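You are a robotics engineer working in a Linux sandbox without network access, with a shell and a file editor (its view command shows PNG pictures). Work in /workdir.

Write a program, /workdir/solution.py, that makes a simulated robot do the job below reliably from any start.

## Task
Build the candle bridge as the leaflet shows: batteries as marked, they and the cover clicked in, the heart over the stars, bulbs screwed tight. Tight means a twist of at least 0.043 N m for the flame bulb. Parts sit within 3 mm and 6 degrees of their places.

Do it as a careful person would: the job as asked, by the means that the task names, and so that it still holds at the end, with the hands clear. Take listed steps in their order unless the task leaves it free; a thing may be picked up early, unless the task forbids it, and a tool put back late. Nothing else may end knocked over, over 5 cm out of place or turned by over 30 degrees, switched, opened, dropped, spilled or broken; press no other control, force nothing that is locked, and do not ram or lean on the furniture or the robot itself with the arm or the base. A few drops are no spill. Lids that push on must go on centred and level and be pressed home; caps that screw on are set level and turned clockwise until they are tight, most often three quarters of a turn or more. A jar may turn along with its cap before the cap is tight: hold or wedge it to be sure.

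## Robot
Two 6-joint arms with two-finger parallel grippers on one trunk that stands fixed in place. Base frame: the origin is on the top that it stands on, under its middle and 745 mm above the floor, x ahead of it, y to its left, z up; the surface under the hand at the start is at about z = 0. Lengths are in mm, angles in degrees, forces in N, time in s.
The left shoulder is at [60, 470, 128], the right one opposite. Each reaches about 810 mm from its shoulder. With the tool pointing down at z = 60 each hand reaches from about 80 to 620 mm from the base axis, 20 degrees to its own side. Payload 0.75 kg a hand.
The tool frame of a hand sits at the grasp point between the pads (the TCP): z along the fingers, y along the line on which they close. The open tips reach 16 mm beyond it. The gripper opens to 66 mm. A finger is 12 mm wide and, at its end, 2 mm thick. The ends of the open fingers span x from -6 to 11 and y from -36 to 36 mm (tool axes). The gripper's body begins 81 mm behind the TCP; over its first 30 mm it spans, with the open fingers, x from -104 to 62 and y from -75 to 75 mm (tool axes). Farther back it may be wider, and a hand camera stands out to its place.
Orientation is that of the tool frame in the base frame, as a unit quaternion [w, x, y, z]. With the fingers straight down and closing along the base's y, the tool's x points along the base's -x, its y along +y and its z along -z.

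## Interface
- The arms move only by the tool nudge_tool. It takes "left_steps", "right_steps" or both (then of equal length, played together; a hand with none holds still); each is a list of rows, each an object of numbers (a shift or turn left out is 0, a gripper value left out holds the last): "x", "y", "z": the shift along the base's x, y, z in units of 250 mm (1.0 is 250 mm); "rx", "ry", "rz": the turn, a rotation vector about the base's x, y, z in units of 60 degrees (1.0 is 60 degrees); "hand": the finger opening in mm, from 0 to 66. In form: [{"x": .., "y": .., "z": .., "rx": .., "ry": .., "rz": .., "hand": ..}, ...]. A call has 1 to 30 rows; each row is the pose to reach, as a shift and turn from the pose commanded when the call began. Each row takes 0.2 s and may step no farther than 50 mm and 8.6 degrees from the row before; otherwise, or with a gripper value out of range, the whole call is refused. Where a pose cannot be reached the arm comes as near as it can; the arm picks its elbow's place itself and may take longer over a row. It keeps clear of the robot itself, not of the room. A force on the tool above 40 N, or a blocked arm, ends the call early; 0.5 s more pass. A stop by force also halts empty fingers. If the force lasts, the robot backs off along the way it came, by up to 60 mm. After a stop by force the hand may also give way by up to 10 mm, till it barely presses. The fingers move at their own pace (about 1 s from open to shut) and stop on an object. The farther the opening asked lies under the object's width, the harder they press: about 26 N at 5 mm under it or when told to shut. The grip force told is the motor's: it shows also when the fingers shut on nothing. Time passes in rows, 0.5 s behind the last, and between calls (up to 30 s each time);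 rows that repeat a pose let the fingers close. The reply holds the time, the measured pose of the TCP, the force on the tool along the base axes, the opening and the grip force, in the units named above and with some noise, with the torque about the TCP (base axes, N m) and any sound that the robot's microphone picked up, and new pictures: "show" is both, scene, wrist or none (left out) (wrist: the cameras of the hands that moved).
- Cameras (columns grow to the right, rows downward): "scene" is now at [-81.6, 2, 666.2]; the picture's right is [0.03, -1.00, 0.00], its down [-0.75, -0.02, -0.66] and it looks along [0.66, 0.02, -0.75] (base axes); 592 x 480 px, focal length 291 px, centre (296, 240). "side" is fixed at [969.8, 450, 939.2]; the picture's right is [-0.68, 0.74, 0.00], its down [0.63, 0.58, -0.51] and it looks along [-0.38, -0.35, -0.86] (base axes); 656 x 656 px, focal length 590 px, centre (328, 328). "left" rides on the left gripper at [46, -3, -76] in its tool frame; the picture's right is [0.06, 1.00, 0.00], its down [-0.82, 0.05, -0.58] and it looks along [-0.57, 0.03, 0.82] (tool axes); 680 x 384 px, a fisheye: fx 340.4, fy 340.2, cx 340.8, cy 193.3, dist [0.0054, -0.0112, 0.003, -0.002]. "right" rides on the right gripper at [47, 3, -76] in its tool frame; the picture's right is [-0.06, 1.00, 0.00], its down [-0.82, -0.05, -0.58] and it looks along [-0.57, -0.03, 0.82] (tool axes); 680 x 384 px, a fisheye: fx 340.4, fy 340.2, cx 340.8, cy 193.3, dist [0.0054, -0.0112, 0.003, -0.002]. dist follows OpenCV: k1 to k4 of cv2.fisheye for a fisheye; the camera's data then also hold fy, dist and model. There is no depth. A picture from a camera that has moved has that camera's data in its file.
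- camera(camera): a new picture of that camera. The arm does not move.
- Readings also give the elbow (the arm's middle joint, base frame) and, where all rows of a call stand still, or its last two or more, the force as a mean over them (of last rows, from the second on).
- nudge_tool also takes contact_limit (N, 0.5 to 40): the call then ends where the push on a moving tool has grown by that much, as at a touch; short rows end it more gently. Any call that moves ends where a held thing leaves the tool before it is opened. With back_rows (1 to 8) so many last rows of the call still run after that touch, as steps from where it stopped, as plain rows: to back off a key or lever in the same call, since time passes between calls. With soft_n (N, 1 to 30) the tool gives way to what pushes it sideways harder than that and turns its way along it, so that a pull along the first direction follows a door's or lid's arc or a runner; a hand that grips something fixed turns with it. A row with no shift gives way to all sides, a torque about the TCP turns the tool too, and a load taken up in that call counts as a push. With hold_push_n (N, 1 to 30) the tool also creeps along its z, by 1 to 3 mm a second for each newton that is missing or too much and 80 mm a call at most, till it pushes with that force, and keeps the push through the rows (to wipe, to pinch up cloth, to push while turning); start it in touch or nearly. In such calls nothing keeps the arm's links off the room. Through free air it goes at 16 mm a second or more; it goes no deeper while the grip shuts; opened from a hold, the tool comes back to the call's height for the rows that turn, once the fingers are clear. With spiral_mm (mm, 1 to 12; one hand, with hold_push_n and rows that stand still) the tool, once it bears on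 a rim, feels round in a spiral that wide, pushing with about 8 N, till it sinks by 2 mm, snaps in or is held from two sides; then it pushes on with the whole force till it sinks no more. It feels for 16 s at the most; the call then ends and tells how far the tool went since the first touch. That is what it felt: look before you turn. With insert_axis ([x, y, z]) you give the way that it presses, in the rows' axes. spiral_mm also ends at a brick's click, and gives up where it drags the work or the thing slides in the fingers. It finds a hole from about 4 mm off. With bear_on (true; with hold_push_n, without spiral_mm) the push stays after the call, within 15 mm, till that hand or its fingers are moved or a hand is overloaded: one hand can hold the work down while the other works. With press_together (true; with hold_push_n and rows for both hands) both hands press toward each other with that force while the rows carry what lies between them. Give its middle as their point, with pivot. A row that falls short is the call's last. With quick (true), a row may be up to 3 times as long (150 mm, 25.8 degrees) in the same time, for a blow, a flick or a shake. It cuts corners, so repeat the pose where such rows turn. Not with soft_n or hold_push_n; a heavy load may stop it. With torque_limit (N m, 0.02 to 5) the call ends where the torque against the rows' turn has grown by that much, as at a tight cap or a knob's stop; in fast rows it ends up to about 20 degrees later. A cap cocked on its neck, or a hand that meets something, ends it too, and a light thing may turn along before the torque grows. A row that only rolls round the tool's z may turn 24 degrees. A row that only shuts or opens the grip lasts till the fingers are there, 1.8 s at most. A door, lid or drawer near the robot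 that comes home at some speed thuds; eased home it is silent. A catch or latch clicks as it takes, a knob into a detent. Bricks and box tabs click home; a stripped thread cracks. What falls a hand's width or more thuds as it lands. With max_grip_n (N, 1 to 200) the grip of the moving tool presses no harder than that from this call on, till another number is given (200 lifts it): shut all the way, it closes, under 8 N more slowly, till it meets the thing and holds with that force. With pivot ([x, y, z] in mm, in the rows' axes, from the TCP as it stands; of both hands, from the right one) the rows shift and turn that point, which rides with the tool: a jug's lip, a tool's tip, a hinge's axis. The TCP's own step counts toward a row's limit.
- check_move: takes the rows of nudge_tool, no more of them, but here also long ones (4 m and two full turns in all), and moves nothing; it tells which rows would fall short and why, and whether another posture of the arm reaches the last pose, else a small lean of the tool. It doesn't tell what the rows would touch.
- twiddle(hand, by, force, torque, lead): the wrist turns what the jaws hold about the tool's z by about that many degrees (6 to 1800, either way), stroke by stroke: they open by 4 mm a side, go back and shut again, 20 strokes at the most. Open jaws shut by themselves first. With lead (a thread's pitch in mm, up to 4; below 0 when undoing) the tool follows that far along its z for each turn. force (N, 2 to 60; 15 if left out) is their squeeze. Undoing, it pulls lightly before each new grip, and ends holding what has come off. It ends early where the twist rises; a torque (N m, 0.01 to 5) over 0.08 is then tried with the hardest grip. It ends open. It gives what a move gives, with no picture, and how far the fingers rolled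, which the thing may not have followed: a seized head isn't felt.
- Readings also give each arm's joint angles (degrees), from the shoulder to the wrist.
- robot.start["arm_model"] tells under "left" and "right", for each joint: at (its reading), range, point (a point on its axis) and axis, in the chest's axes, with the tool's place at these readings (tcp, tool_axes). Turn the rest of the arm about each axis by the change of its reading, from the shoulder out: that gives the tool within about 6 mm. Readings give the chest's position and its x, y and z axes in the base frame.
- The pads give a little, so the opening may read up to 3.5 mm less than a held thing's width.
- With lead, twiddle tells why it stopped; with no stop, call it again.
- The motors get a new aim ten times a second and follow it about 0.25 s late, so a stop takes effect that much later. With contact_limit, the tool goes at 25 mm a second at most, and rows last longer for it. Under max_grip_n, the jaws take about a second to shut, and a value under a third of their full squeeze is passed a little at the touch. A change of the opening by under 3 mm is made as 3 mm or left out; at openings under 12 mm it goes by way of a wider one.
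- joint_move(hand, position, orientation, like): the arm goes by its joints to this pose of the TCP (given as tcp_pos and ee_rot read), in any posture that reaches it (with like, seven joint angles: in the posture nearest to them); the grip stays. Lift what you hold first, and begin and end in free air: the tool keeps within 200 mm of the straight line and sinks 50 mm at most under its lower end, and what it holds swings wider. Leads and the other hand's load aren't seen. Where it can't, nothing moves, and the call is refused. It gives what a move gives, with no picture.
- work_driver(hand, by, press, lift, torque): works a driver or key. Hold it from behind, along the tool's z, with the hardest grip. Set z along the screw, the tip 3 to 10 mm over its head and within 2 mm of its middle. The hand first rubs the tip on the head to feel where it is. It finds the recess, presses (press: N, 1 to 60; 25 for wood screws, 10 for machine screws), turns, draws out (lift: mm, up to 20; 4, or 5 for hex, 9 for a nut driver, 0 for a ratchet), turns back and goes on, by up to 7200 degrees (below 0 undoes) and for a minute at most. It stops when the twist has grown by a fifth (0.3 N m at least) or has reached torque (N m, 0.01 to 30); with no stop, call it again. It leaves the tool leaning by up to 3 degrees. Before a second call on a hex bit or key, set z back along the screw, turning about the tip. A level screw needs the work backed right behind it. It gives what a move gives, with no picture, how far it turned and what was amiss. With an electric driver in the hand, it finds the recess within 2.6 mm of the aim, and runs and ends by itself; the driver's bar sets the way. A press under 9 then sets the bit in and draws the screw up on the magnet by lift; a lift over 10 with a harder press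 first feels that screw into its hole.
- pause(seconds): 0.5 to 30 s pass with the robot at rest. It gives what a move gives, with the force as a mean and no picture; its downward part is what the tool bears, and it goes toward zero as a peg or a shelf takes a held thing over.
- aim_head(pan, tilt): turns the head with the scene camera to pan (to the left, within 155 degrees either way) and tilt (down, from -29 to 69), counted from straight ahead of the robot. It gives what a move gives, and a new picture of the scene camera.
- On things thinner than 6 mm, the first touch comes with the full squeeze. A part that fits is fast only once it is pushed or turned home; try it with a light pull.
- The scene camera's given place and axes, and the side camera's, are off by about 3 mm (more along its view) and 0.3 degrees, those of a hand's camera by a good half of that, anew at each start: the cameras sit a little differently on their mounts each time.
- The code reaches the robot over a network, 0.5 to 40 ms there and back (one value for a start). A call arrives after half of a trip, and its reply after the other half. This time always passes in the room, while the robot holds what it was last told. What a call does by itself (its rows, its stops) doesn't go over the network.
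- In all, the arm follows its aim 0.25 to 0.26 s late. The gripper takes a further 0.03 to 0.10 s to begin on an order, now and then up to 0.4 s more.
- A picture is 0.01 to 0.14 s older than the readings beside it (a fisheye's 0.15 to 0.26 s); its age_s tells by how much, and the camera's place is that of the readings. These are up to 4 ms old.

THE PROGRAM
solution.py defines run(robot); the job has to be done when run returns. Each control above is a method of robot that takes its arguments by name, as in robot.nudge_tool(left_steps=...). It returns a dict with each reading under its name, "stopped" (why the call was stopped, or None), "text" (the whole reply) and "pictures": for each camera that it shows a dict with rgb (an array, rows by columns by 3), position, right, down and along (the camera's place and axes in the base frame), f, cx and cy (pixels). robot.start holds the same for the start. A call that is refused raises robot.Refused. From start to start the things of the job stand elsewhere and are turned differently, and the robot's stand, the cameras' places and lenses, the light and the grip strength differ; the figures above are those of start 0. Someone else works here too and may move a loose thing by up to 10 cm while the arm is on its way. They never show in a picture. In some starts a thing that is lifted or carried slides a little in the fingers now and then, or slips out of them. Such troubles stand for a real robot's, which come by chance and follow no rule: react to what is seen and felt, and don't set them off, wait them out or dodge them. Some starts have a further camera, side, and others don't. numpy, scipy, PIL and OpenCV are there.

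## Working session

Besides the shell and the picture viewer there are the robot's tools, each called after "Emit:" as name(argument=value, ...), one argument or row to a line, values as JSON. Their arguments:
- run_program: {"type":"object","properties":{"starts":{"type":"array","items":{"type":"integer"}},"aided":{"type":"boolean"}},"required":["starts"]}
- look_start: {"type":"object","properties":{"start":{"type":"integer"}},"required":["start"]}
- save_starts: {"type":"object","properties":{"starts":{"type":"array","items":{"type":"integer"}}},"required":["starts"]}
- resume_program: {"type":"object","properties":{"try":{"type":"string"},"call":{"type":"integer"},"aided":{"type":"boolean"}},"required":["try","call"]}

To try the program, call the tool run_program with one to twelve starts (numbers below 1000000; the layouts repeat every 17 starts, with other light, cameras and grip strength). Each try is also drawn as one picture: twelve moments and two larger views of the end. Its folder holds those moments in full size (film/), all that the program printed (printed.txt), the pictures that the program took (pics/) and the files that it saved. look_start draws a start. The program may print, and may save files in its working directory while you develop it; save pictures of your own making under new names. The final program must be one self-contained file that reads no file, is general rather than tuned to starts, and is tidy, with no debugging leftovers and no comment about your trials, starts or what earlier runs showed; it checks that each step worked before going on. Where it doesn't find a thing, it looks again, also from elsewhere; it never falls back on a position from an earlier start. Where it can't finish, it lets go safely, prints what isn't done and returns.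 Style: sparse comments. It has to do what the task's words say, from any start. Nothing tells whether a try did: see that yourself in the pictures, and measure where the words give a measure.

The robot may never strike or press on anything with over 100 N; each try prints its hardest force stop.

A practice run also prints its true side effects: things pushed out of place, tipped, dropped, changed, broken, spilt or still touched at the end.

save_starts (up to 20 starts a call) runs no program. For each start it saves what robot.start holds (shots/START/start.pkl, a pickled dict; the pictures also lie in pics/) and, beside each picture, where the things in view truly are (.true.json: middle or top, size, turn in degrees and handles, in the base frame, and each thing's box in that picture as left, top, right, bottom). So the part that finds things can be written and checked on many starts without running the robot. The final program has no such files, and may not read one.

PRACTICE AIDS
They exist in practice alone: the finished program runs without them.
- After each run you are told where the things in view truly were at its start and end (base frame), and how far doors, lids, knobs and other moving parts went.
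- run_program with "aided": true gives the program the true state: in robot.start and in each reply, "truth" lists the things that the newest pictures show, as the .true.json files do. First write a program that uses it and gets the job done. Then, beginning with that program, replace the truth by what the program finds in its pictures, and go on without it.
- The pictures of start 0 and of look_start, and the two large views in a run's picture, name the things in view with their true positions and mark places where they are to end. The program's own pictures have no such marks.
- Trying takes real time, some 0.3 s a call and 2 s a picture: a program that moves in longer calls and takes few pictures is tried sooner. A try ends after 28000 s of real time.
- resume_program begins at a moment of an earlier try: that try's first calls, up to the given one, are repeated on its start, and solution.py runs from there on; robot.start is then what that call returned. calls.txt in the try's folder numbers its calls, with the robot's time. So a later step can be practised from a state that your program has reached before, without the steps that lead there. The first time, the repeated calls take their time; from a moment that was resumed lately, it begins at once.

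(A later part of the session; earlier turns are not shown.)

```bash
cd /workdir; sed -n '/^STEP bulb 3/,$p' runs/034_start56/notes.txt | cut -c1-170 | head -110
```

```text
STEP bulb 3
1245 travel<park<dress miss [-0.1  0.6  0.6] r [ 309.9 -507.   300.6] F [ 7.9 -0.4  6.2] tq -0.03 open 27.9   
1245 choose overlook<locate [0 0 0]
1246 travel<overlook<locate miss [ 1.6 -2.8  0.5] l [599.5 454.7 141.5] F [-18.4   0.9  -4.1] tq -0.02 open 66.0   
1247    fit 252 fit<sight<locate 58/58 sc 0.13 moved [ 3.2  2.2 -0.   0.  -0.  -0. ] cam [-0.1 -0.1  0.1 -0.   0.  -0. ]
1247 choose easiest<take_part [-78   8]
1247 choose take_part<dress 0
1248 travel<grasp<take_part miss [-0.5 -1.2 -1.8] l [603.9 458.7  68.7] F [19.6 -0.8 -0.7] tq 0.04 open 66.0   
1249    fit 253 fit<sight<need 74/74 sc 0.18 moved [ 0.2  0.  -0.   0.  -0.   0. ] cam [-0.   0.1  0.1 -0.   0.   0. ]
1250 fingers 34 l [602.4 459.   69.1] F [11.5 -0.4 -2.2] tq 0.05 open 32.9   
1251 settle True [ 0.2  0.8  1.6  0.  -0.2  0.1] l [604.8 460.7  72.2] F [-13.2   0.   -0.7] tq 0.03 open 32.9   
1252 glide<go<grasp miss [-0.3 -0.7 -0.4] l [608.6 459.1  39.5] F [0.3 0.1 3.8] tq 0.03 open 32.9   
1258 settle False [ 0.7 -0.7 -0.2  0.  -0.2  0.2] l [610.1 459.1  35.7] F [ 8.1 -0.3 -0.8] tq 0.01 open 32.9   
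1259 fingers 0 l [609.  459.3  35.2] F [ 1.3 -0.1 -0.8] tq 0.03 open 18.0   
1260 glide<go<take_part miss [-0.4  0.1 -1.3] l [608.6 459.4  63.9] F [ 2.4 -0.1 -6.5] tq -0.04 open 18.0 held [610.2 459.4  32.7]  
1261    fit 254 inspect<thread_part<dress 52/53 sc 0.34 moved [-0.4 -0.1 -0.9 -0.1  0.2 -0. ]
1261 choose thread_part<dress -78
1261 choose peer<thread_part [302.5  54.8 298. ]
1263 travel<thread_part<dress miss [ 0.5 -0.2  2.2] l [303.   54.6 300.1] F [ 4.4 -7.   0.8] tq -0.03 open 18.0 held [303.4  53.1 268. ]  
1264    fit 255 inspect<thread_part<dress 51/53 sc 0.33 moved [ 0.  -0.4 -0.4 -0.1  0.1 -0. ]
1264    fit 256 fit<sight<thread_part 250/391 sc 0.52 moved [ 1.7 -2.6  0.   0.   0.  -0.2] cam [-0.4  0.6 -1.1 -0.1 -0.1  0. ]
1264 choose peer<thread_part [311.9  54.2 268.4]
1265 travel<thread_part<dress miss [ 0.4 -0.7 -0.2] l [312.3  53.4 268.2] F [ 10.4 -17.7   8.9] tq 0.04 open 18.0 held [312.7  51.6 235.7]  
1266    fit 257 inspect<thread_part<dress 53/53 sc 0.34 moved [ 0.2 -0.  -0.3  0.5 -0.1  0.1]
1266    fit 258 fit<sight<need 202/327 sc 0.44 moved [ 0.1 -0.1  0.   0.   0.  -0. ] cam [-0.   0.1 -0.7 -0.1 -0.  -0. ]
1266    fit 259 fit<find_post<thread_part 24/24 sc 0.28 moved [ 0.1 -0.1  0.  -0.   0.   0. ]
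1267 glide<go<thread_part miss [ 0.2  0.6 -0.7] l [312.2  54.9 254.1] F [  9.9 -16.4   7.7] tq 0.06 open 18.0 held [312.7  52.9 221.3]  
1269 settle True [-0.   0.  -1.   0.1  0.1  0. ] l [312.   54.3 252.8] F [-0.9  1.5 -4.1] tq 0.00 open 18.0 held [312.4  52.2 220. ]  
1270 glide<thread_part<dress miss [-0.8  0.3  2.9] l [311.2  54.6 244.6] F [  9.1 -15.5   8.2] tq 0.04 open 18.0 held [311.7  52.3 211.9]  
1270 choose thread_part<dress 7.0
1271 glide<thread_part<dress miss [ 0.6 -0.  -0.2] l [312.6  54.3 241.5] F [ 4.7 -7.  10.3] tq 0.05 open 18.0 held [313.2  52.  208.8]  
1273 fingers 26.4 l [313.1  53.7 240.6] F [ 6.  -9.3  4.9] tq 0.03 open 26.0   
1275 glide<withdraw<dress miss [-0.1  0.5  1.2] l [313.1  54.1 265.9] F [-8.1 12.7 -8.7] tq -0.03 open 26.0   
1276 glide<withdraw<dress miss [0.4 0.1 1.6] l [313.4  54.2 291.5] F [ -9.   14.1 -10.3] tq -0.03 open 26.0   
1277 glide<withdraw<dress miss [0.5 0.1 1.4] l [314.   54.3 316.9] F [ -9.2  14.6 -11.9] tq -0.03 open 26.0   
1278 travel<face<review miss [ 1.3  1.3 -0.6] l [424.8 136.  215.5] F [-5.3  3.2  0.9] tq 0.00 open 26.0   
1279 fingers 66.0 l [425.2 136.1 213.1] F [-15.1   7.3  -3.7] tq -0.05 open 66.0   
1280    fit 260 fit<sight<need 853/1188 sc 0.57 moved [ 0.   1.  -0.  -0.   0.   0.2] cam [-0.  -0.2  0.7  0.2 -0.   0. ]
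1280    fit 261 fit<offset<review 58/66 sc 0.47 moved [-0.3 -0.6  1.   0.9 -0.4  0. ]
1280 OFFSET bulb [-0.3 -0.6  1.   0.9 -0.4  0. ]
CHECKPOINT bulb 3 call 1280 t 2261.7 cpu 156
STEP tightening bulb 3
1280 choose overlook<screw [-58.8  12.    0. ]
1282 travel<overlook<screw miss [-0.7 -0.2 -0.6] l [308.4  58.4 300.9] F [ 10.1 -16.4  10.2] tq 0.01 open 66.0   
1283    fit 262 fit<sight<seen 458/708 sc 0.52 moved [ 0.6 -0.5  0.   0.   0.  -0.1] cam [-0.3  0.1 -0.5 -0.  -0.1  0. ]
1283    fit 263 seen<screw<drive 54/76 sc 0.44 moved [ 0.  -0.1 -1.   0.8  0.6  0. ]
1284 fingers 30 l [308.6  59.1 300.9] F [ 4.7 -7.3  2.3] tq -0.02 open 30.1   
1285 travel<screw<drive miss [ 0.  -0.3  1.9] l [306.7  62.8 284.8] F [ -9.7  15.3 -10.7] tq 0.02 open 30.1   
1286 glide<go<screw miss [-0.2 -0.1  0.1] l [313.   52.2 241. ] F [ 10.9 -18.4   8. ] tq -0.01 open 30.1   
1287 roll -160.0 twist 0.000 [312.6  53.1 240.5] 30.1 
1288    fit 264 fit<sight<seen 322/470 sc 0.52 moved [-0.4  1.1 -0.  -0.  -0.  -0.2] cam [ 0.1 -0.5  1.1  0.3  0.   0. ]
1288    fit 265 seen<screw<drive 61/73 sc 0.40 moved [-0.  -0.4  0.7  0.   0.  -0. ]
1293 settle True [-0.1 -0.1  0.9 -0.1 -0.1 -0.1] l [312.4  53.4 243.4] F [-4.1  5.6 -6. ] tq -0.02 open 30.1   
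1294 fingers 0 l [312.6  53.1 244.3] F [-0.4  0.2 -0.9] tq -0.01 open 18.0   
1295 bear 2 l [312.3  53.6 244.2] F [ 10.6 -17.6   9.9] tq 0.00 open 18.0   
1296 roll 60.0 twist -0.038 [311.5  53.3 245.7] 18.9 
1297 roll 60.0 twist 0.010 [311.   54.7 245.6] 18.9 
1298 roll 60.0 twist 0.019 [311.4  53.8 245.2] 18.9 
1299 roll 60.0 twist -0.010 [311.5  53.8 245.2] 18.9 
1300 roll 60.0 twist 0.031 [311.5  54.2 245.2] 18.9 
1301 roll 20.0 twist 0.040 [312.1  53.6 243.7] 18.9 
1303 fingers 28 l [312.4  53.2 243.7] F [ 4.9 -7.7  4. ] tq 0.01 open 27.9   
1306 roll -320.0 twist -0.012 [311.9  53.9 243.1] 27.9 
1307    fit 266 fit<sight<seen 259/431 sc 0.52 moved [ 0.2  0.  -0.  -0.   0.  -0.1] cam [-0.3 -0.1  1.2  0.1 -0.2  0. ]
1307    fit 267 seen<screw<drive 20/60 sc 0.54 moved [-5.  -0.4  1.7  0.4 -3.7 -0. ]
1308    fit 268 fit<sight<seen 267/431 sc 0.55 moved [ 0.  0. -0. -0.  0.  0.] cam [-0.  -0.   0.1  0.  -0.  -0. ]
1308    fit 269 seen<screw<drive 22/60 sc 0.52 moved [-5.4  0.3  1.6  0.4 -3.3 -0. ]
1308 TROUBLE seen<screw<drive<<module> the bulb is not in its socket
1309 fingers 33.9 l [312.5  53.2 245.1] F [ 3.6 -5.5  2.8] tq -0.02 open 33.8   
1311 glide<withdraw<recover miss [-0.3  0.4  1.7] l [312.1  53.6 270.8] F [ -9.6  15.6 -10.4] tq 0.00 open 33.8   
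1312 glide<withdraw<recover miss [-0.1  0.4 -3.1] l [307.   62.3 291.7] F [-6.2 10.5 -9.1] tq -0.07 open 33.8   
1313 glide<withdraw<recover miss [-0.8  0.8  0.9] l [297.2  77.9 316.6] F [ 0.6 -1.4 -5.3] tq 0.01 open 33.8   
1314 fingers 33.9 r [ 308.2 -507.6  301.9] F [1.7 0.1 1.5] tq -0.02 open 33.8   
1315 choose overlook<screw [-58.7  12.    0. ]
1318 travel<overlook<screw miss [ 0.6  0.4 -1.8] l [310.1  59.7 298.5] F [  8.4 -14.4   7.8] tq 0.02 open 33.8   
1319 fingers 66.0 l [310.3  59.5 298.6] F [  9.2 -16.    9.3] tq 0.06 open 66.0   
1320    fit 270 fit<sight<seen 415/678 sc 0.56 moved [ 0.1 -1.   0.   0.   0.   0.2] cam [-0.   0.  -0.8 -0.  -0.  -0. ]
1320    fit 271 seen<screw<drive 15/75 sc 0.44 moved [-1.3  2.  -1.  -0.7 -0.5  0. ]
1321    fit 272 fit<sight<seen 399/672 sc 0.54 moved [-0.2  0.  -0.  -0.  -0.   0.1] cam [ 0.1  0.   0.   0.   0.  -0. ]
1321    fit 273 seen<screw<drive 12/75 sc 0.47 moved [-1.2  1.9 -0.9 -0.7 -0.4  0. ]
1321 TROUBLE seen<screw<drive<<module> the bulb is not in its socket
1323 fingers 39.8 r [ 307.5 -508.2  302.5] F [ 3.1 -0.5  0.9] tq -0.03 open 40.0   
1324 choose overlook<screw [-58.8  12.    0. ]
1325 travel<overlook<screw miss [-0.7  0.1  1.5] l [308.6  58.4 301.9] F [-7.1 13.4 -9.9] tq -0.04 open 66.0   
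1326    fit 274 fit<sight<seen 392/688 sc 0.52 moved [-0.2  0.1  0.  -0.   0.   0. ] cam [-0.  -0.1 -0.2  0.1 -0.  -0. ]
1326    fit 275 seen<screw<drive 12/73 sc 0.42 moved [-0.7  2.  -0.8 -0.7 -0.3  0. ]
1327    fit 276 fit<sight<seen 392/684 sc 0.52 moved [-0.2  0.2  0.  -0.  -0.   0.1] cam [ 0.  -0.  -0.1  0.   0.  -0. ]
1327    fit 277 seen<screw<drive 14/73 sc 0.55 moved [-1.5  1.5 -0.7 -0.4 -0.7  0. ]
1327 TROUBLE seen<screw<drive<<module> the bulb is not in its socket
1329 fingers 46.0 r [ 307.4 -508.7  302.8] F [ 1.9 -1.  -1.5] tq 0.05 open 45.9   
1331 travel<park<search miss [-1.   0.3  0.6] l [309.  507.9 300.6] F [8.2 0.6 5.1] tq -0.03 open 66.0   
1332    fit 278 spot<search<drive 1265/1641 sc 0.48 moved [ 7.8  1.   0.   0.   0.  -0.8]
1332 choose overlook<screw [-58.7  12.    0. ]
1333 travel<overlook<screw miss [-0.6  1.2  1.9] l [309.9  59.6 303.2] F [-7.3 12.5 -8.2] tq -0.04 open 66.0   
1334    fit 279 fit<sight<seen 394/667 sc 0.53 moved [-1.5  0.3 -0.  -0.  -0.  -0.3] cam [ 0.1 -0.   0.4  0.   0.   0. ]
1334    fit 280 seen<screw<drive 15/75 sc 0.51 moved [-1.1  1.6 -0.8 -0.6 -0.5 -0. ]
1335    fit 281 fit<sight<seen 396/661 sc 0.55 moved [-0.2  0.3 -0.  -0.   0.   0. ] cam [ 0.  -0.1  0.2  0.  -0.  -0. ]
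1335    fit 282 seen<screw<drive 15/75 sc 0.64 moved [-1.   1.5 -0.7 -0.5 -0.5  0. ]
1335 TROUBLE seen<screw<drive<<module> the bulb is not in its socket
1337 choose overlook<screw [-58.8  12.    0. ]
1338 travel<overlook<screw miss [ 0.5 -0.6 -0.4] l [309.4  58.4 300.8] F [ 6.4 -9.9  8. ] tq 0.01 open 66.0   
1339    fit 283 fit<sight<seen 388/673 sc 0.53 moved [-0.  -0.6  0.  -0.   0.  -0.1] cam [-0. -0.  0.  0. -0.  0.]
1339    fit 284 seen<screw<drive 17/75 sc 0.55 moved [-1.4  1.5 -0.8 -0.5 -0.6 -0. ]
1340    fit 285 fit<sight<seen 393/676 sc 0.54 moved [ 0.1 -0.1 -0.  -0.   0.  -0. ] cam [-0.  -0.   0.1  0.  -0.   0. ]
1340    fit 286 seen<screw<drive 11/75 sc 0.54 moved [-1.3  1.2 -0.6 -0.4 -0.5 -0. ]
1340 TROUBLE seen<screw<drive<<module> the bulb is not in its socket
1342 choose overlook<screw [-58.8  12.    0. ]
1343 travel<overlook<screw miss [0.3 0.6 3.2] l [309.3  58.9 304.5] F [-2.3  4.  -4.8] tq -0.02 open 66.0   
1344    fit 287 fit<sight<seen 394/678 sc 0.52 moved [ 0.2  0.1 -0.   0.  -0.   0. ] cam [ 0.  0.  0. -0.  0. -0.]
1344    fit 288 seen<screw<drive 15/73 sc 0.51 moved [-1.5  1.5 -0.8 -0.5 -0.7  0. ]
```

```bash
cd /workdir; sed -n '/^STEP battery 3/,$p' runs/034_start57/notes.txt | grep -v "fit .* recognise" | cut -c1-170 | awk '{k=$0; sub(/^[0-9]+ /,"",k); if (k!=p) print; p=k}' | head -70
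```

```text
STEP battery 3
88 choose overlook<locate [88.6 32.   0. ]
89 travel<overlook<locate miss [ 0.8 -1.1  4.5] r [ 599.6 -230.6  109.6] F [10.6  3.1  1.2] tq -0.02 open 28.5   
90 fingers 66.0 r [ 599.8 -230.6  109.5] F [2.4 0.4 0.3] tq -0.01 open 65.5   
91    fit 29 fit<sight<locate 65/66 sc 0.30 moved [ 1.   2.   0.   0.  -0.   0.2] cam [-0.1 -0.  -0.3 -0.1  0.  -0. ]
91 CONTRAST take_cell<fit_cell 1.37
91 choose posture<take_cell {'spin': 0, 'tilt': 30}
92 travel<grasp<take_cell miss [-2.4  2.4 -0.7] r [ 598.3 -190.7   60.5] F [0.9 0.5 3.6] tq 0.01 open 65.5   
93    fit 30 fit<sight<need 65/66 sc 0.37 moved [-0.1  0.3  0.   0.  -0.   0.1] cam [-0.  -0.   0.1 -0.1  0.  -0. ]
94 fingers 42 r [ 597.6 -191.3   56.6] F [4.6 1.4 2.7] tq -0.00 open 41.6   
95 settle True [-0.7 -0.1 -0.2 -0.1  0.   0.3] r [ 599.9 -193.    60.9] F [-17.6  -6.   -0.3] tq 0.01 open 41.6   
96 glide<go<grasp miss [ 0.7 -0.6  1.6] r [ 601.6 -178.    36. ] F [-12.4  -5.1   1.5] tq 0.02 open 41.6   
102 settle False [ 0.7  1.   2.5  0.1 -0.4  0.2] r [ 601.6 -174.4   33.4] F [-5.3 -2.3 -3.2] tq 0.04 open 41.6   
103 fingers 0 r [ 602.3 -173.6   37.1] F [3.9 0.9 1.6] tq -0.05 open 23.7   
104 glide<go<take_cell miss [-0.4 -0.8 -3.5] r [ 601.9 -174.3   68.6] F [ 4.8  2.2 -6.4] tq -0.02 open 23.7 held [ 602.1 -171.2   48.5]  
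106 STOPPED stopped in row 4 (right hand): the held thing left the tool; the commanded pose is now the measured one [7.3, 9.6, 1.3]
107 TROUBLE send<follow<travel<fit_cell the battery slipped out
109 fingers 29.7 r [371.4  89.5  94.3] F [-0.2 -0.3 -1.2] tq -0.07 open 29.9   
111 travel<park<recognise miss [-0.4 -0.4  0.7] r [ 309.6 -508.   300.7] F [ 7.3 -0.8  4. ] tq 0.02 open 29.9   
111 choose overlook<recognise [-50.5   0.    0. ]
112 travel<overlook<recognise miss [0.7 0.8 1.3] l [337.5 134.6 201.3] F [-7.   8.5 -3. ] tq 0.01 open 65.8   
113 choose overlook<recognise [-49.2   0.    0. ]
114 travel<overlook<recognise miss [-1.4  1.7  0.2] l [364.4 117.8 110.2] F [ 0.3 -0.9  3.9] tq -0.06 open 65.8   
115 choose overlook<locate [67.1 44.   0. ]
116 travel<overlook<locate miss [-1.1 -0.   0.4] r [356.7  32.6  90. ] F [0.5 0.6 3.9] tq 0.07 open 29.9   
117 fingers 66.0 r [355.3  32.5  89.8] F [-1.6 -1.4  0.3] tq 0.04 open 66.0   
118    fit 73 fit<sight<need 34/34 sc 0.34 moved [-0.1 -0.4 -0.6 -0.2  0.1 -0.7] cam [ 0.   0.1  0.   0.  -0.   0. ]
118 CONTRAST take_cell<fit_cell 1.00
118 TROUBLE choose<posture<take_cell<fit_cell the right arm finds no posture for it
118 TROUBLE choose<relay<take_cell<fit_cell the right arm finds no posture for it
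118 TROUBLE choose<relay<take_cell<fit_cell the left arm finds no posture for it
118 TROUBLE relay<take_cell<fit_cell<drive the battery lies where no hand gets at it
120 glide<withdraw<recover miss [-0.3  0.   0.3] l [364.2 118.3 132. ] F [ 0.7 -1.3 -6. ] tq 0.01 open 65.8   
121 glide<withdraw<recover miss [ 0.2 -0.1  0.5] l [364.4 118.3 156.5] F [ 2.1 -2.9 -4.6] tq -0.01 open 65.8   
122 glide<withdraw<recover miss [-0.2  0.   0.3] l [364.2 118.3 180.8] F [ 1.  -1.3 -5.5] tq -0.00 open 65.8   
123 glide<withdraw<recover miss [-0.1 -0.2  0.8] l [364.  118.1 205.7] F [-8.1  9.  -6.1] tq 0.03 open 65.8   
125 glide<withdraw<recover miss [-0.5  0.1 -2.2] r [356.   32.8 111.9] F [ 1.4  1.8 -6.8] tq -0.04 open 66.0   
126 glide<withdraw<recover miss [ 0.7 -0.2 -2. ] r [356.7  32.6 133.9] F [ 1.5  2.  -6.4] tq -0.05 open 66.0   
127 glide<withdraw<recover miss [-0.3  0.  -2.4] r [356.4  32.6 155.5] F [ 1.1  2.1 -6.1] tq -0.03 open 66.0   
128 glide<withdraw<recover miss [-0.   0.4 -2.6] r [356.4  33.  177. ] F [ 1.5  2.4 -6.1] tq -0.02 open 66.0   
128 choose overlook<locate [80.5 40.   0. ]
128 TROUBLE route<travel<overlook<locate no clear way for the right arm
130 glide<withdraw<recover miss [0.1 0.  0.7] l [364.4 117.8 231.1] F [-8.9  9.6 -6.4] tq 0.01 open 65.8   
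131 glide<withdraw<recover miss [-0.4  0.2  1.5] l [364.  118.  256.6] F [-9.6 11.  -8.3] tq 0.00 open 65.8   
132 glide<withdraw<recover miss [-0.7  1.   0.8] l [363.3 119.  281.4] F [-8.4  9.8 -8. ] tq -0.02 open 65.8   
133 glide<withdraw<recover miss [-0.4  0.2  1.5] l [362.9 119.2 306.9] F [-10.9  12.6 -11.3] tq -0.01 open 65.8   
135 glide<withdraw<recover miss [ 0.2 -0.5 -1.6] r [356.8  32.2 203.5] F [ 2.   2.2 -5.7] tq -0.02 open 66.0   
136 glide<withdraw<recover miss [ 0.  -0.5 -1.2] r [356.8  31.7 226.2] F [ 1.1  1.8 -5.2] tq -0.02 open 66.0   
137 glide<withdraw<recover miss [-0.2 -0.6 -1.6] r [356.6  31.1 248.6] F [ 1.6  2.4 -5.5] tq -0.06 open 66.0   
138 glide<withdraw<recover miss [-0.4 -1.2  0.5] r [356.3  29.9 273.2] F [ -7.2 -10.9  -5.3] tq 0.05 open 66.0   
139 travel<park<search miss [-2.5  0.2  0.1] l [307.5 507.8 300.1] F [7.1 0.7 6.1] tq 0.01 open 65.8   
140 travel<park<search miss [-1.6  0.2  1.3] r [ 308.4 -507.4  301.3] F [ 7.8 -0.7  4.4] tq -0.00 open 66.0   
141    fit 74 spot<search<drive 504/560 sc 0.31 moved [ 0.3 -2.1  0.   0.   0.   0.4]
141 choose overlook<locate [80.5 20.   0. ]
142 travel<overlook<locate miss [-0.2  0.7  1.4] r [373.3  60.1 108.5] F [ -8.7 -13.7  -1.3] tq 0.01 open 66.0   
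143    fit 75 fit<sight<locate 40/43 sc 0.34 moved [ 0.4  0.1  0.4 -0.9  0.1  0.1] cam [-0. -0. -0.  0.  0. -0.]
143 CONTRAST take_cell<fit_cell 0.70
143 TROUBLE choose<posture<take_cell<fit_cell the right arm finds no posture for it
143 TROUBLE choose<relay<take_cell<fit_cell the right arm finds no posture for it
143 TROUBLE choose<relay<take_cell<fit_cell the left arm finds no posture for it
143 TROUBLE relay<take_cell<fit_cell<drive the battery lies where no hand gets at it
145 choose overlook<locate [80.6 20.   0. ]
146 travel<overlook<locate miss [-0.2 -0.3  1.7] r [373.8  59.2 108.9] F [-3.5 -4.9  0.8] tq 0.01 open 66.0   
147    fit 76 fit<sight<locate 41/48 sc 0.39 moved [ 0.3  0.2 -0.  -0.9  0.2 -0.5] cam [-0. -0. -0.  0.  0.  0.]
147 CONTRAST take_cell<fit_cell 0.71
147 TROUBLE choose<posture<take_cell<fit_cell the right arm finds no posture for it
147 TROUBLE choose<relay<take_cell<fit_cell the right arm finds no posture for it
147 TROUBLE choose<relay<take_cell<fit_cell the left arm finds no posture for it
147 TROUBLE relay<take_cell<fit_cell<drive the battery lies where no hand gets at it
149 choose overlook<locate [80.2 20.   0. ]
```

```bash
cd /workdir; sed -n '/^STEP cover/,/^STEP heart/p' runs/034_start59/notes.txt | cut -c1-170 | head -130
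```

```text
STEP cover
158 choose overlook<locate [25.8  0.   0. ]
159 travel<overlook<locate miss [-0.4 -2.  -2.1] r [ 496.1 -261.4  109.4] F [13.6  7.1 -0.9] tq 0.02 open 28.7   
160 fingers 66.0 r [ 495.9 -262.7  109.8] F [14.1  7.  -0.3] tq 0.02 open 65.7   
161    fit 40 fit<sight<locate 102/143 sc 0.47 moved [ 2.9  5.  -0.  -0.  -0.  -0.2] cam [-0.  -0.5  1.   0.1  0.1  0. ]
161 choose posture<fit_cover {'spin': 0, 'tilt': 10}
161 choose fit_cover<drive -9
163 travel<grasp<fit_cover miss [0.5 0.2 0.6] r [ 491.6 -248.6   60.3] F [-13.5  -7.7  -1.1] tq -0.00 open 65.7   
164    fit 41 fit<sight<need 90/133 sc 0.43 moved [-0.9  1.7  0.1 -0.  -0.   0.4] cam [ 0.3 -0.5 -2.3  0.1 -0.  -0. ]
165 fingers 30 r [ 492.  -248.9   58. ] F [-6.7 -3.8  0.8] tq -0.02 open 29.7   
166 settle True [-0.3 -0.7 -0.3 -0.   0.3 -0.1] r [ 489.8 -247.7   59.4] F [-5.7 -3.6 -3.4] tq 0.00 open 29.7   
167 glide<go<grasp miss [-0.6 -0.2  0.4] r [ 485.  -251.2   34.9] F [7.9 4.8 1. ] tq -0.04 open 29.7   
173 settle False [ 1.5 -0.8  2.1  0.1 -0.2  0.1] r [ 486.3 -252.4   32.7] F [-2.4 -1.3 -2. ] tq 0.02 open 29.7   
174 fingers 0 r [ 486.5 -252.4   33. ] F [-3.1 -1.4 -1.7] tq -0.02 open 0.0   
174 TROUBLE grasp<fit_cover<drive<<module> missed the cover
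176 fingers 30.8 r [ 486.8 -252.3   32.9] F [ 2.3  1.4 -0.6] tq -0.02 open 31.0   
178 glide<withdraw<recover miss [1.8 1.3 0.7] r [ 488.8 -250.9   57.6] F [ 2.3  1.4 -5.7] tq 0.05 open 31.0   
179 glide<withdraw<recover miss [1.8 0.9 1.5] r [ 490.6 -249.9   83.1] F [ 1.5  0.9 -5.6] tq -0.03 open 31.0   
180 glide<withdraw<recover miss [0.4 0.6 0.6] r [ 491.  -249.3  107.7] F [ 1.8  1.3 -5.8] tq 0.02 open 31.0   
181 glide<withdraw<recover miss [0.6 0.3 0.6] r [ 491.7 -249.   132.2] F [ 1.6  1.3 -5.4] tq 0.02 open 31.0   
181 choose overlook<locate [178.6   8.    0. ]
182 travel<overlook<locate miss [2.3 0.3 1. ] r [ 508.3 -253.7  112.1] F [14.2  7.   0.7] tq -0.02 open 31.0   
183 fingers 66.0 r [ 508.1 -253.8  112.5] F [ 4.4  2.6 -2.2] tq -0.02 open 66.0   
184    fit 42 fit<sight<locate 92/163 sc 0.46 moved [-16.    1.1  -0.   -0.    0.    0. ] cam [ 0.5 -0.   0.2  0.  -0.1  0. ]
184 choose overlook<recognise [27.  0.  0.]
187 travel<overlook<recognise miss [0.1 0.3 0.4] r [ 436.2 -277.7  197.4] F [12.4  6.5  3.6] tq 0.01 open 66.0   
188    fit 43 recognise<search<locate 114/149 sc 0.60 moved [-28.    0.4   1.4  -0.5   2.6   0.9]
188    fit 44 recognise<search<locate 95/153 sc 0.50 moved [-25.    2.4   3.9   0.1   7.1   0.2]
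188    fit 45 recognise<search<locate 65/202 sc 0.52 moved [-16.5   1.   -5.5  -0.4   4.1   1.7]
188    fit 46 recognise<search<locate 49/150 sc 0.32 moved [  2.2 -46.4  11.8  -1.   -9.   -2.1]
188    fit 47 recognise<search<locate 106/145 sc 0.55 moved [26.5  0.1  3.  -2.9 -3.2 -0.6]
188    fit 48 recognise<search<locate 89/146 sc 0.54 moved [27.   0.2  9.8  1.8  1.8  1.6]
188    fit 49 recognise<search<locate 47/152 sc 0.36 moved [ 2.2  9.2  1.2 -0.3  8.7  0.1]
188    fit 50 recognise<search<locate 61/183 sc 0.49 moved [ -0.7 -36.1   4.9   1.3  -0.2  -2.4]
188    fit 51 recognise<search<locate 43/151 sc 0.49 moved [11.  -4.8  3.7 -4.2 -3.9  8.2]
188    fit 52 recognise<search<locate 42/161 sc 0.45 moved [ 11.8   1.8   2.4 -10.5  -1.    4.6]
188 choose overlook<recognise [55.2  0.   0. ]
189 travel<overlook<recognise miss [-0.9  1.8  1.7] r [ 409.7 -262.6  108.7] F [0.8 0.8 4.3] tq -0.01 open 66.0   
190    fit 53 recognise<search<locate 83/142 sc 0.55 moved [19.4  0.5 -1.  -0.9  0.9  0.8]
190    fit 54 recognise<search<locate 83/152 sc 0.56 moved [23.2 -0.5  5.5  3.2  4.1  0. ]
190    fit 55 recognise<search<locate 103/151 sc 0.52 moved [-21.6  -0.3   0.2  -0.6   0.4   0.3]
190    fit 56 recognise<search<locate 104/152 sc 0.44 moved [-22.    1.6  -3.1   1.7   1.2   0. ]
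190 choose overlook<recognise [35.9  0.   0. ]
191 travel<overlook<recognise miss [-0.9 -0.6  0.5] r [ 395.2 -227.3  197.5] F [ 1.7  1.1 -5.2] tq -0.00 open 66.0   
192    fit 57 recognise<search<locate 105/127 sc 0.51 moved [-14.4   2.2  -4.3   3.7  -8.2  -0.4]
192    fit 58 recognise<search<locate 96/127 sc 0.44 moved [-16.9   1.5   1.3  -3.2   0.1   0.1]
192    fit 59 recognise<search<locate 102/119 sc 0.56 moved [35.8 -1.4 -4.2  5.7 -9.3 -0.3]
192    fit 60 recognise<search<locate 22/92 sc 0.53 moved [ -2.1 -22.4   2.1  -2.8  -2.1  -3.5]
192    fit 61 recognise<search<locate 60/136 sc 0.49 moved [ 1.2 -0.3  3.3  0.5 -2.6 -0. ]
192    fit 62 recognise<search<locate 40/109 sc 0.50 moved [ -0.1 -22.8   5.7   0.2   5.5   0.9]
192    fit 63 recognise<search<locate 13/159 sc 0.49 moved [17.6  6.6  6.2 -6.1 -3.1  7.7]
192    fit 64 recognise<search<locate 20/177 sc 0.64 moved [ 4.4 -0.8  1.4  0.6  2.6 -8.1]
192    fit 65 recognise<search<locate 34/180 sc 0.52 moved [14.8  6.9  5.2  9.2 -3.   9.8]
192    fit 66 recognise<search<locate 54/179 sc 0.37 moved [ 13.7   9.6  12.8  -3.5 -12.    9. ]
192 choose overlook<recognise [20.9  0.   0. ]
193 travel<overlook<recognise miss [-1.9 -2.7  0.9] r [ 387.5 -347.   197.9] F [2.  0.3 4. ] tq -0.03 open 66.0   
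194    fit 67 recognise<search<locate 159/175 sc 0.39 moved [ 3.3  2.1 -4.2 -1.3 -0.7 -0.3]
194    fit 68 recognise<search<locate 157/176 sc 0.37 moved [ 3.6  2.4 -4.9 -1.  -0.9 -0.4]
194    fit 69 recognise<search<locate 80/176 sc 0.35 moved [-16.9   0.5  -2.8  -1.7   0.   -0.1]
194    fit 70 recognise<search<locate 99/176 sc 0.46 moved [-36.    3.3  -5.8   4.9  14.3   3.9]
194    fit 71 recognise<search<locate 95/151 sc 0.36 moved [25.7 -0.2  3.5 -4.8 -1.1 -0.5]
194    fit 72 recognise<search<locate 95/151 sc 0.36 moved [25.8  0.2  2.6 -4.5 -0.6 -0.3]
194    fit 73 recognise<search<locate 50/186 sc 0.33 moved [-4.2 -2.  -2.5 -0.6 -2.2 -1.4]
194    fit 74 recognise<search<locate 83/176 sc 0.45 moved [-9.9 -6.8  7.3 -2.6 -6.7 -4.3]
194    fit 75 recognise<search<locate 50/88 sc 0.26 moved [10.3  0.4  1.2 -2.9 -1.4 -0.6]
194    fit 76 recognise<search<locate 56/89 sc 0.27 moved [10.2  0.2  1.7 -3.2 -1.3 -0.6]
194 choose overlook<recognise [33.  0.  0.]
195 travel<overlook<recognise miss [ 1.1 -1.1  0.8] r [ 374.5 -267.4  107.8] F [1.  0.7 4. ] tq 0.02 open 66.0   
196    fit 77 recognise<search<locate 59/139 sc 0.50 moved [ 9.6  1.2  0.2 -6.3 -0.9 -0.5]
196    fit 78 recognise<search<locate 60/143 sc 0.48 moved [-1.6  2.4  1.4  1.5  4.7  0.1]
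196    fit 79 recognise<search<locate 130/184 sc 0.56 moved [16.1 -1.1 -0.7 -0.6  0.3  0. ]
196    fit 80 recognise<search<locate 129/183 sc 0.47 moved [16.  -1.3 -0.4 -0.   0.3 -0.1]
196 choose overlook<locate [178.6   0.    0. ]
200 travel<overlook<locate miss [ 1.4 -1.9  1. ] r [ 440.7 -256.4  111.9] F [1.6 0.7 3.9] tq 0.05 open 66.0   
201    fit 81 fit<sight<need 119/138 sc 0.50 moved [-0.   1.6 -0.2 -1.7 -0.2 -0. ] cam [-0.  -0.1  0.  -0.   0.   0. ]
201 choose posture<fit_cover {'spin': 0, 'tilt': 10}
201 choose fit_cover<drive -6
202 travel<grasp<fit_cover miss [1.1 0.8 1.9] r [ 436.7 -245.6   60.7] F [1.9 1.2 4. ] tq -0.03 open 66.0   
203    fit 82 fit<sight<need 108/131 sc 0.50 moved [ 0.3  0.1  0.7 -0.9 -0.1  0.1] cam [-0.1 -0.1 -0.   0.   0.   0. ]
204 fingers 30 r [ 436.8 -246.3   60.6] F [-0.4 -0.5  2.9] tq -0.03 open 30.0   
207 settle True [-0.4 -0.5 -0.2  0.1  0.  -0.2] r [ 435.4 -245.9   59.3] F [6.6 4.8 0.5] tq 0.01 open 30.0   
208 glide<go<grasp miss [1.4 0.5 1.2] r [ 432.7 -249.    35.4] F [1.2 1.3 3.9] tq -0.02 open 30.0   
214 settle False [ 1.1  0.5  1.5  0.3 -0.2  0.4] r [ 431.7 -249.6   31.8] F [-5.  -4.   7.6] tq -0.04 open 29.7   
215 fingers 0 r [ 431.7 -248.2   31.1] F [0.2 0.1 8.7] tq -0.02 open 11.9   
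216 glide<go<fit_cover miss [ 0.5  0.9 -0.5] r [ 438.9 -241.2   69.6] F [ 1.9  1.  -6.3] tq 0.00 open 10.9 held [ 437.2 -244.8   46.1]  
217 travel<fit_cover<drive miss [0.1 1.1 1.1] r [ 439.  -131.9  126.1] F [-14.4 -13.9  -4.7] tq 0.04 open 10.9 held [ 437.5 -135.5  102.6]  
218 travel<face<observe miss [ 1.5 -0.4  1.5] l [425.6 170.3 167.5] F [-9.6  7.  -2.5] tq 0.03 open 65.7   
219    fit 83 fit<sight<need 365/422 sc 0.48 moved [ 0.9 -2.7 -0.   0.   0.   0.2] cam [-0.1  0.2  0.7 -0.1 -0.2 -0.2]
220 travel<bring<fit_cover miss [-1.1 -0.4 -4.8] r [300.9  59.4  82.6] F [3.4 6.9 2.6] tq 0.01 open 10.9 held [300.9  61.   58.8]  
221    fit 84 fit<watch<align 177/228 sc 0.47 moved [-0.3  0.4 -0.   0.   0.   0.1] cam [ 0.2 -0.3  0.2 -0.1 -0.1 -0. ]
221    fit 85 fit<watch<align 120/147 sc 0.43 moved [ 2.2 -1.2  4.2 -0.   0.5 -0.1]
222 travel<face<observe miss [ 0.   1.5 -0.2] l [342.8 253.6 184.4] F [ 8.6 -4.7  2.1] tq -0.03 open 65.7   
223    fit 86 fit<watch<align 110/118 sc 0.41 moved [ 0.4 -0.2 -0.  -0.   0.  -0. ] cam [ 0.7 -0.5  1.2  0.1  0.  -0.1]
223    fit 87 fit<watch<align 114/148 sc 0.45 moved [ 0.5  3.1  2.6  0.1 -0.1 -0.1]
224 glide<go<align miss [-0.5  0.5 -0.1] r [299.9  62.1  73.7] F [-0.3 -0.1  3. ] tq -0.01 open 10.9 held [301.5  61.9  53.5]  
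228 settle True [-0.   0.1 -1.1 -0.   0.   0.1] r [300.3  61.7  72.6] F [ 3.8  8.5 -0.2] tq 0.07 open 10.9 held [301.9  61.6  52.4]  
229    fit 88 fit<watch<align 95/97 sc 0.36 moved [ 0.4 -0.3 -0.  -0.   0.  -0.1] cam [ 0.4 -0.2  1.   0.   0.  -0.1]
229    fit 89 fit<watch<align 113/147 sc 0.43 moved [-0.1  0.2 -0.1  0.1 -0.2 -0.1]
230 glide<go<align miss [0.3 0.6 2.5] r [300.8  62.2  76.4] F [-0.2  0.7 -1.2] tq 0.01 open 10.9 held [302.2  62.2  56. ]  
240 settle False [-2.2 -0.4 -0.4 -0.3  0.   0.1] r [298.3  61.2  73.5] F [ -6.8 -14.   -2.1] tq 0.03 open 10.9 held [299.8  61.1  53.2]  
241 glide<fit_cover<drive miss [-1.3  0.1  2.4] r [299.2  61.7  67.3] F [3.  7.6 8.8] tq -0.06 open 10.9 held [300.7  61.7  47. ]  
242 bear 2 r [299.   61.1  67.1] F [ -5.1 -12.    2. ] tq -0.00 open 10.9 held [300.4  61.   46.8]  
243 bear 4 r [299.2  61.   66.9] F [ 1.9  5.4 11.3] tq -0.05 open 10.9 held [300.6  60.9  46.6]  
244 bear 8 r [299.7  61.5  66.4] F [ -5.  -12.   11.2] tq -0.05 open 10.9 held [301.   61.4  46.1]  
245 bear 12 r [299.8  61.5  66.3] F [-2.9 -6.2 15.6] tq -0.11 open 10.9 held [301.1  61.5  46. ]  
246 bear 16 r [299.8  61.4  66.3] F [ 4.3  8.6 23.6] tq -0.17 open 10.9 held [301.2  61.4  46. ]  
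247 bear 20 r [299.8  61.4  66.4] F [ -4.3 -10.8  22. ] tq -0.03 open 10.9 held [301.2  61.3  46.1]  
248 bear 24 r [299.8  61.3  66.3] F [ 1.5  2.6 30.3] tq -0.12 open 10.9 held [301.2  61.3  46. ]  
249 bear 28 r [299.9  61.3  66.3] F [-0.5 -1.6 31. ] tq -0.08 open 10.9 held [301.3  61.3  46. ]  
249 TROUBLE fit_cover<drive<<module> the cover did not click in
252 glide<withdraw<recover miss [-0.5 -1.6 -2.4] r [298.8  59.8  87.8] F [ 1.1  2.6 -6.2] tq 0.01 open 10.9 held [300.1  59.6  67.5]  
253 travel<face<observe miss [0.2 1.3 1.4] l [424.8 169.7 167.3] F [-10.6   7.3  -3.7] tq 0.04 open 65.7   
254    fit 90 fit<sight<need 186/232 sc 0.47 moved [ 0.8 -0.  -0.   0.   0.   0. ] cam [-0.2  0.   0.4 -0.1 -0.2 -0. ]
255 travel<bring<fit_cover miss [1.2 1.4 3.7] r [302.5  63.   87.6] F [0.2 0.4 3.2] tq -0.05 open 10.9 held [304.2  63.1  67.3]  
256    fit 91 fit<watch<align 184/229 sc 0.52 moved [ 0.1  0.  -0.   0.   0.  -0. ] cam [-0.2 -0.1  0.5 -0.  -0.2 -0. ]
256    fit 92 fit<watch<align 123/143 sc 0.46 moved [ 3.2  1.2  2.5  0.4  2.4 -0.4]
257 travel<face<observe miss [ 0.1  0.5 -0.1] l [343.7 252.6 184.5] F [ 8.7 -5.5  1.8] tq -0.04 open 65.7   
258    fit 93 fit<watch<align 121/130 sc 0.36 moved [ 0.  -0.5 -0.  -0.  -0.  -0.1] cam [ 1.2 -0.5  1.8  0.2  0.1 -0. ]
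258    fit 94 fit<watch<align 121/146 sc 0.45 moved [-2.2 -1.3 -2.1 -0.5  0.2  0.6]
259 glide<go<align miss [-0.6 -1.5 -2. ] r [299.8  60.9  72.4] F [ 9.  20.4 -0.6] tq -0.02 open 10.9 held [302.1  60.   51.6]  
269 settle False [-0.2 -0.4 -0.7 -0.2  0.1  0. ] r [300.2  62.   73.7] F [-3.1 -7.  -4.1] tq 0.04 open 10.9 held [302.5  61.   52.9]  
270    fit 95 fit<watch<align 106/109 sc 0.42 moved [ 0.2 -0.5 -0.  -0.  -0.  -0. ] cam [ 0.9 -0.3  1.4  0.1  0.  -0.1]
270    fit 96 fit<watch<align 109/145 sc 0.47 moved [-0.1  0.9  1.1  0.1 -0.1 -0.2]
271 glide<go<align miss [1.  0.1 3.4] r [301.6  62.6  77.5] F [ -4.4 -10.3  -4. ] tq 0.03 open 10.9 held [303.8  61.6  57. ]  
279 settle True [ 0.1 -0.  -1.2  0.1 -0.1 -0.1] r [300.7  62.4  72.9] F [0.4 1.4 2.5] tq -0.01 open 10.9 held [302.9  61.5  52.4]  
280 glide<fit_cover<drive miss [ 0.2 -0.9  0.8] r [300.8  61.6  65.9] F [0.3 1.9 4.2] tq -0.06 open 10.9 held [302.9  60.6  45.4]  
281 bear 2 r [300.7  62.1  64.1] F [2.6 5.3 6.5] tq -0.06 open 10.9 held [302.8  61.2  43.6]  
282 bear 4 r [301.   62.   62.9] F [ 4.3  9.7 10.8] tq -0.09 open 10.9 held [303.   61.1  42.3]  
283 bear 8 r [301.1  61.9  62.7] F [ 5.3 11.2 15.8] tq -0.11 open 10.9 held [303.1  61.   42.1]  
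284 bear 12 r [301.1  61.8  62.7] F [ 2.6  5.1 17.8] tq -0.13 open 10.9 held [303.1  60.9  42.1]  
```

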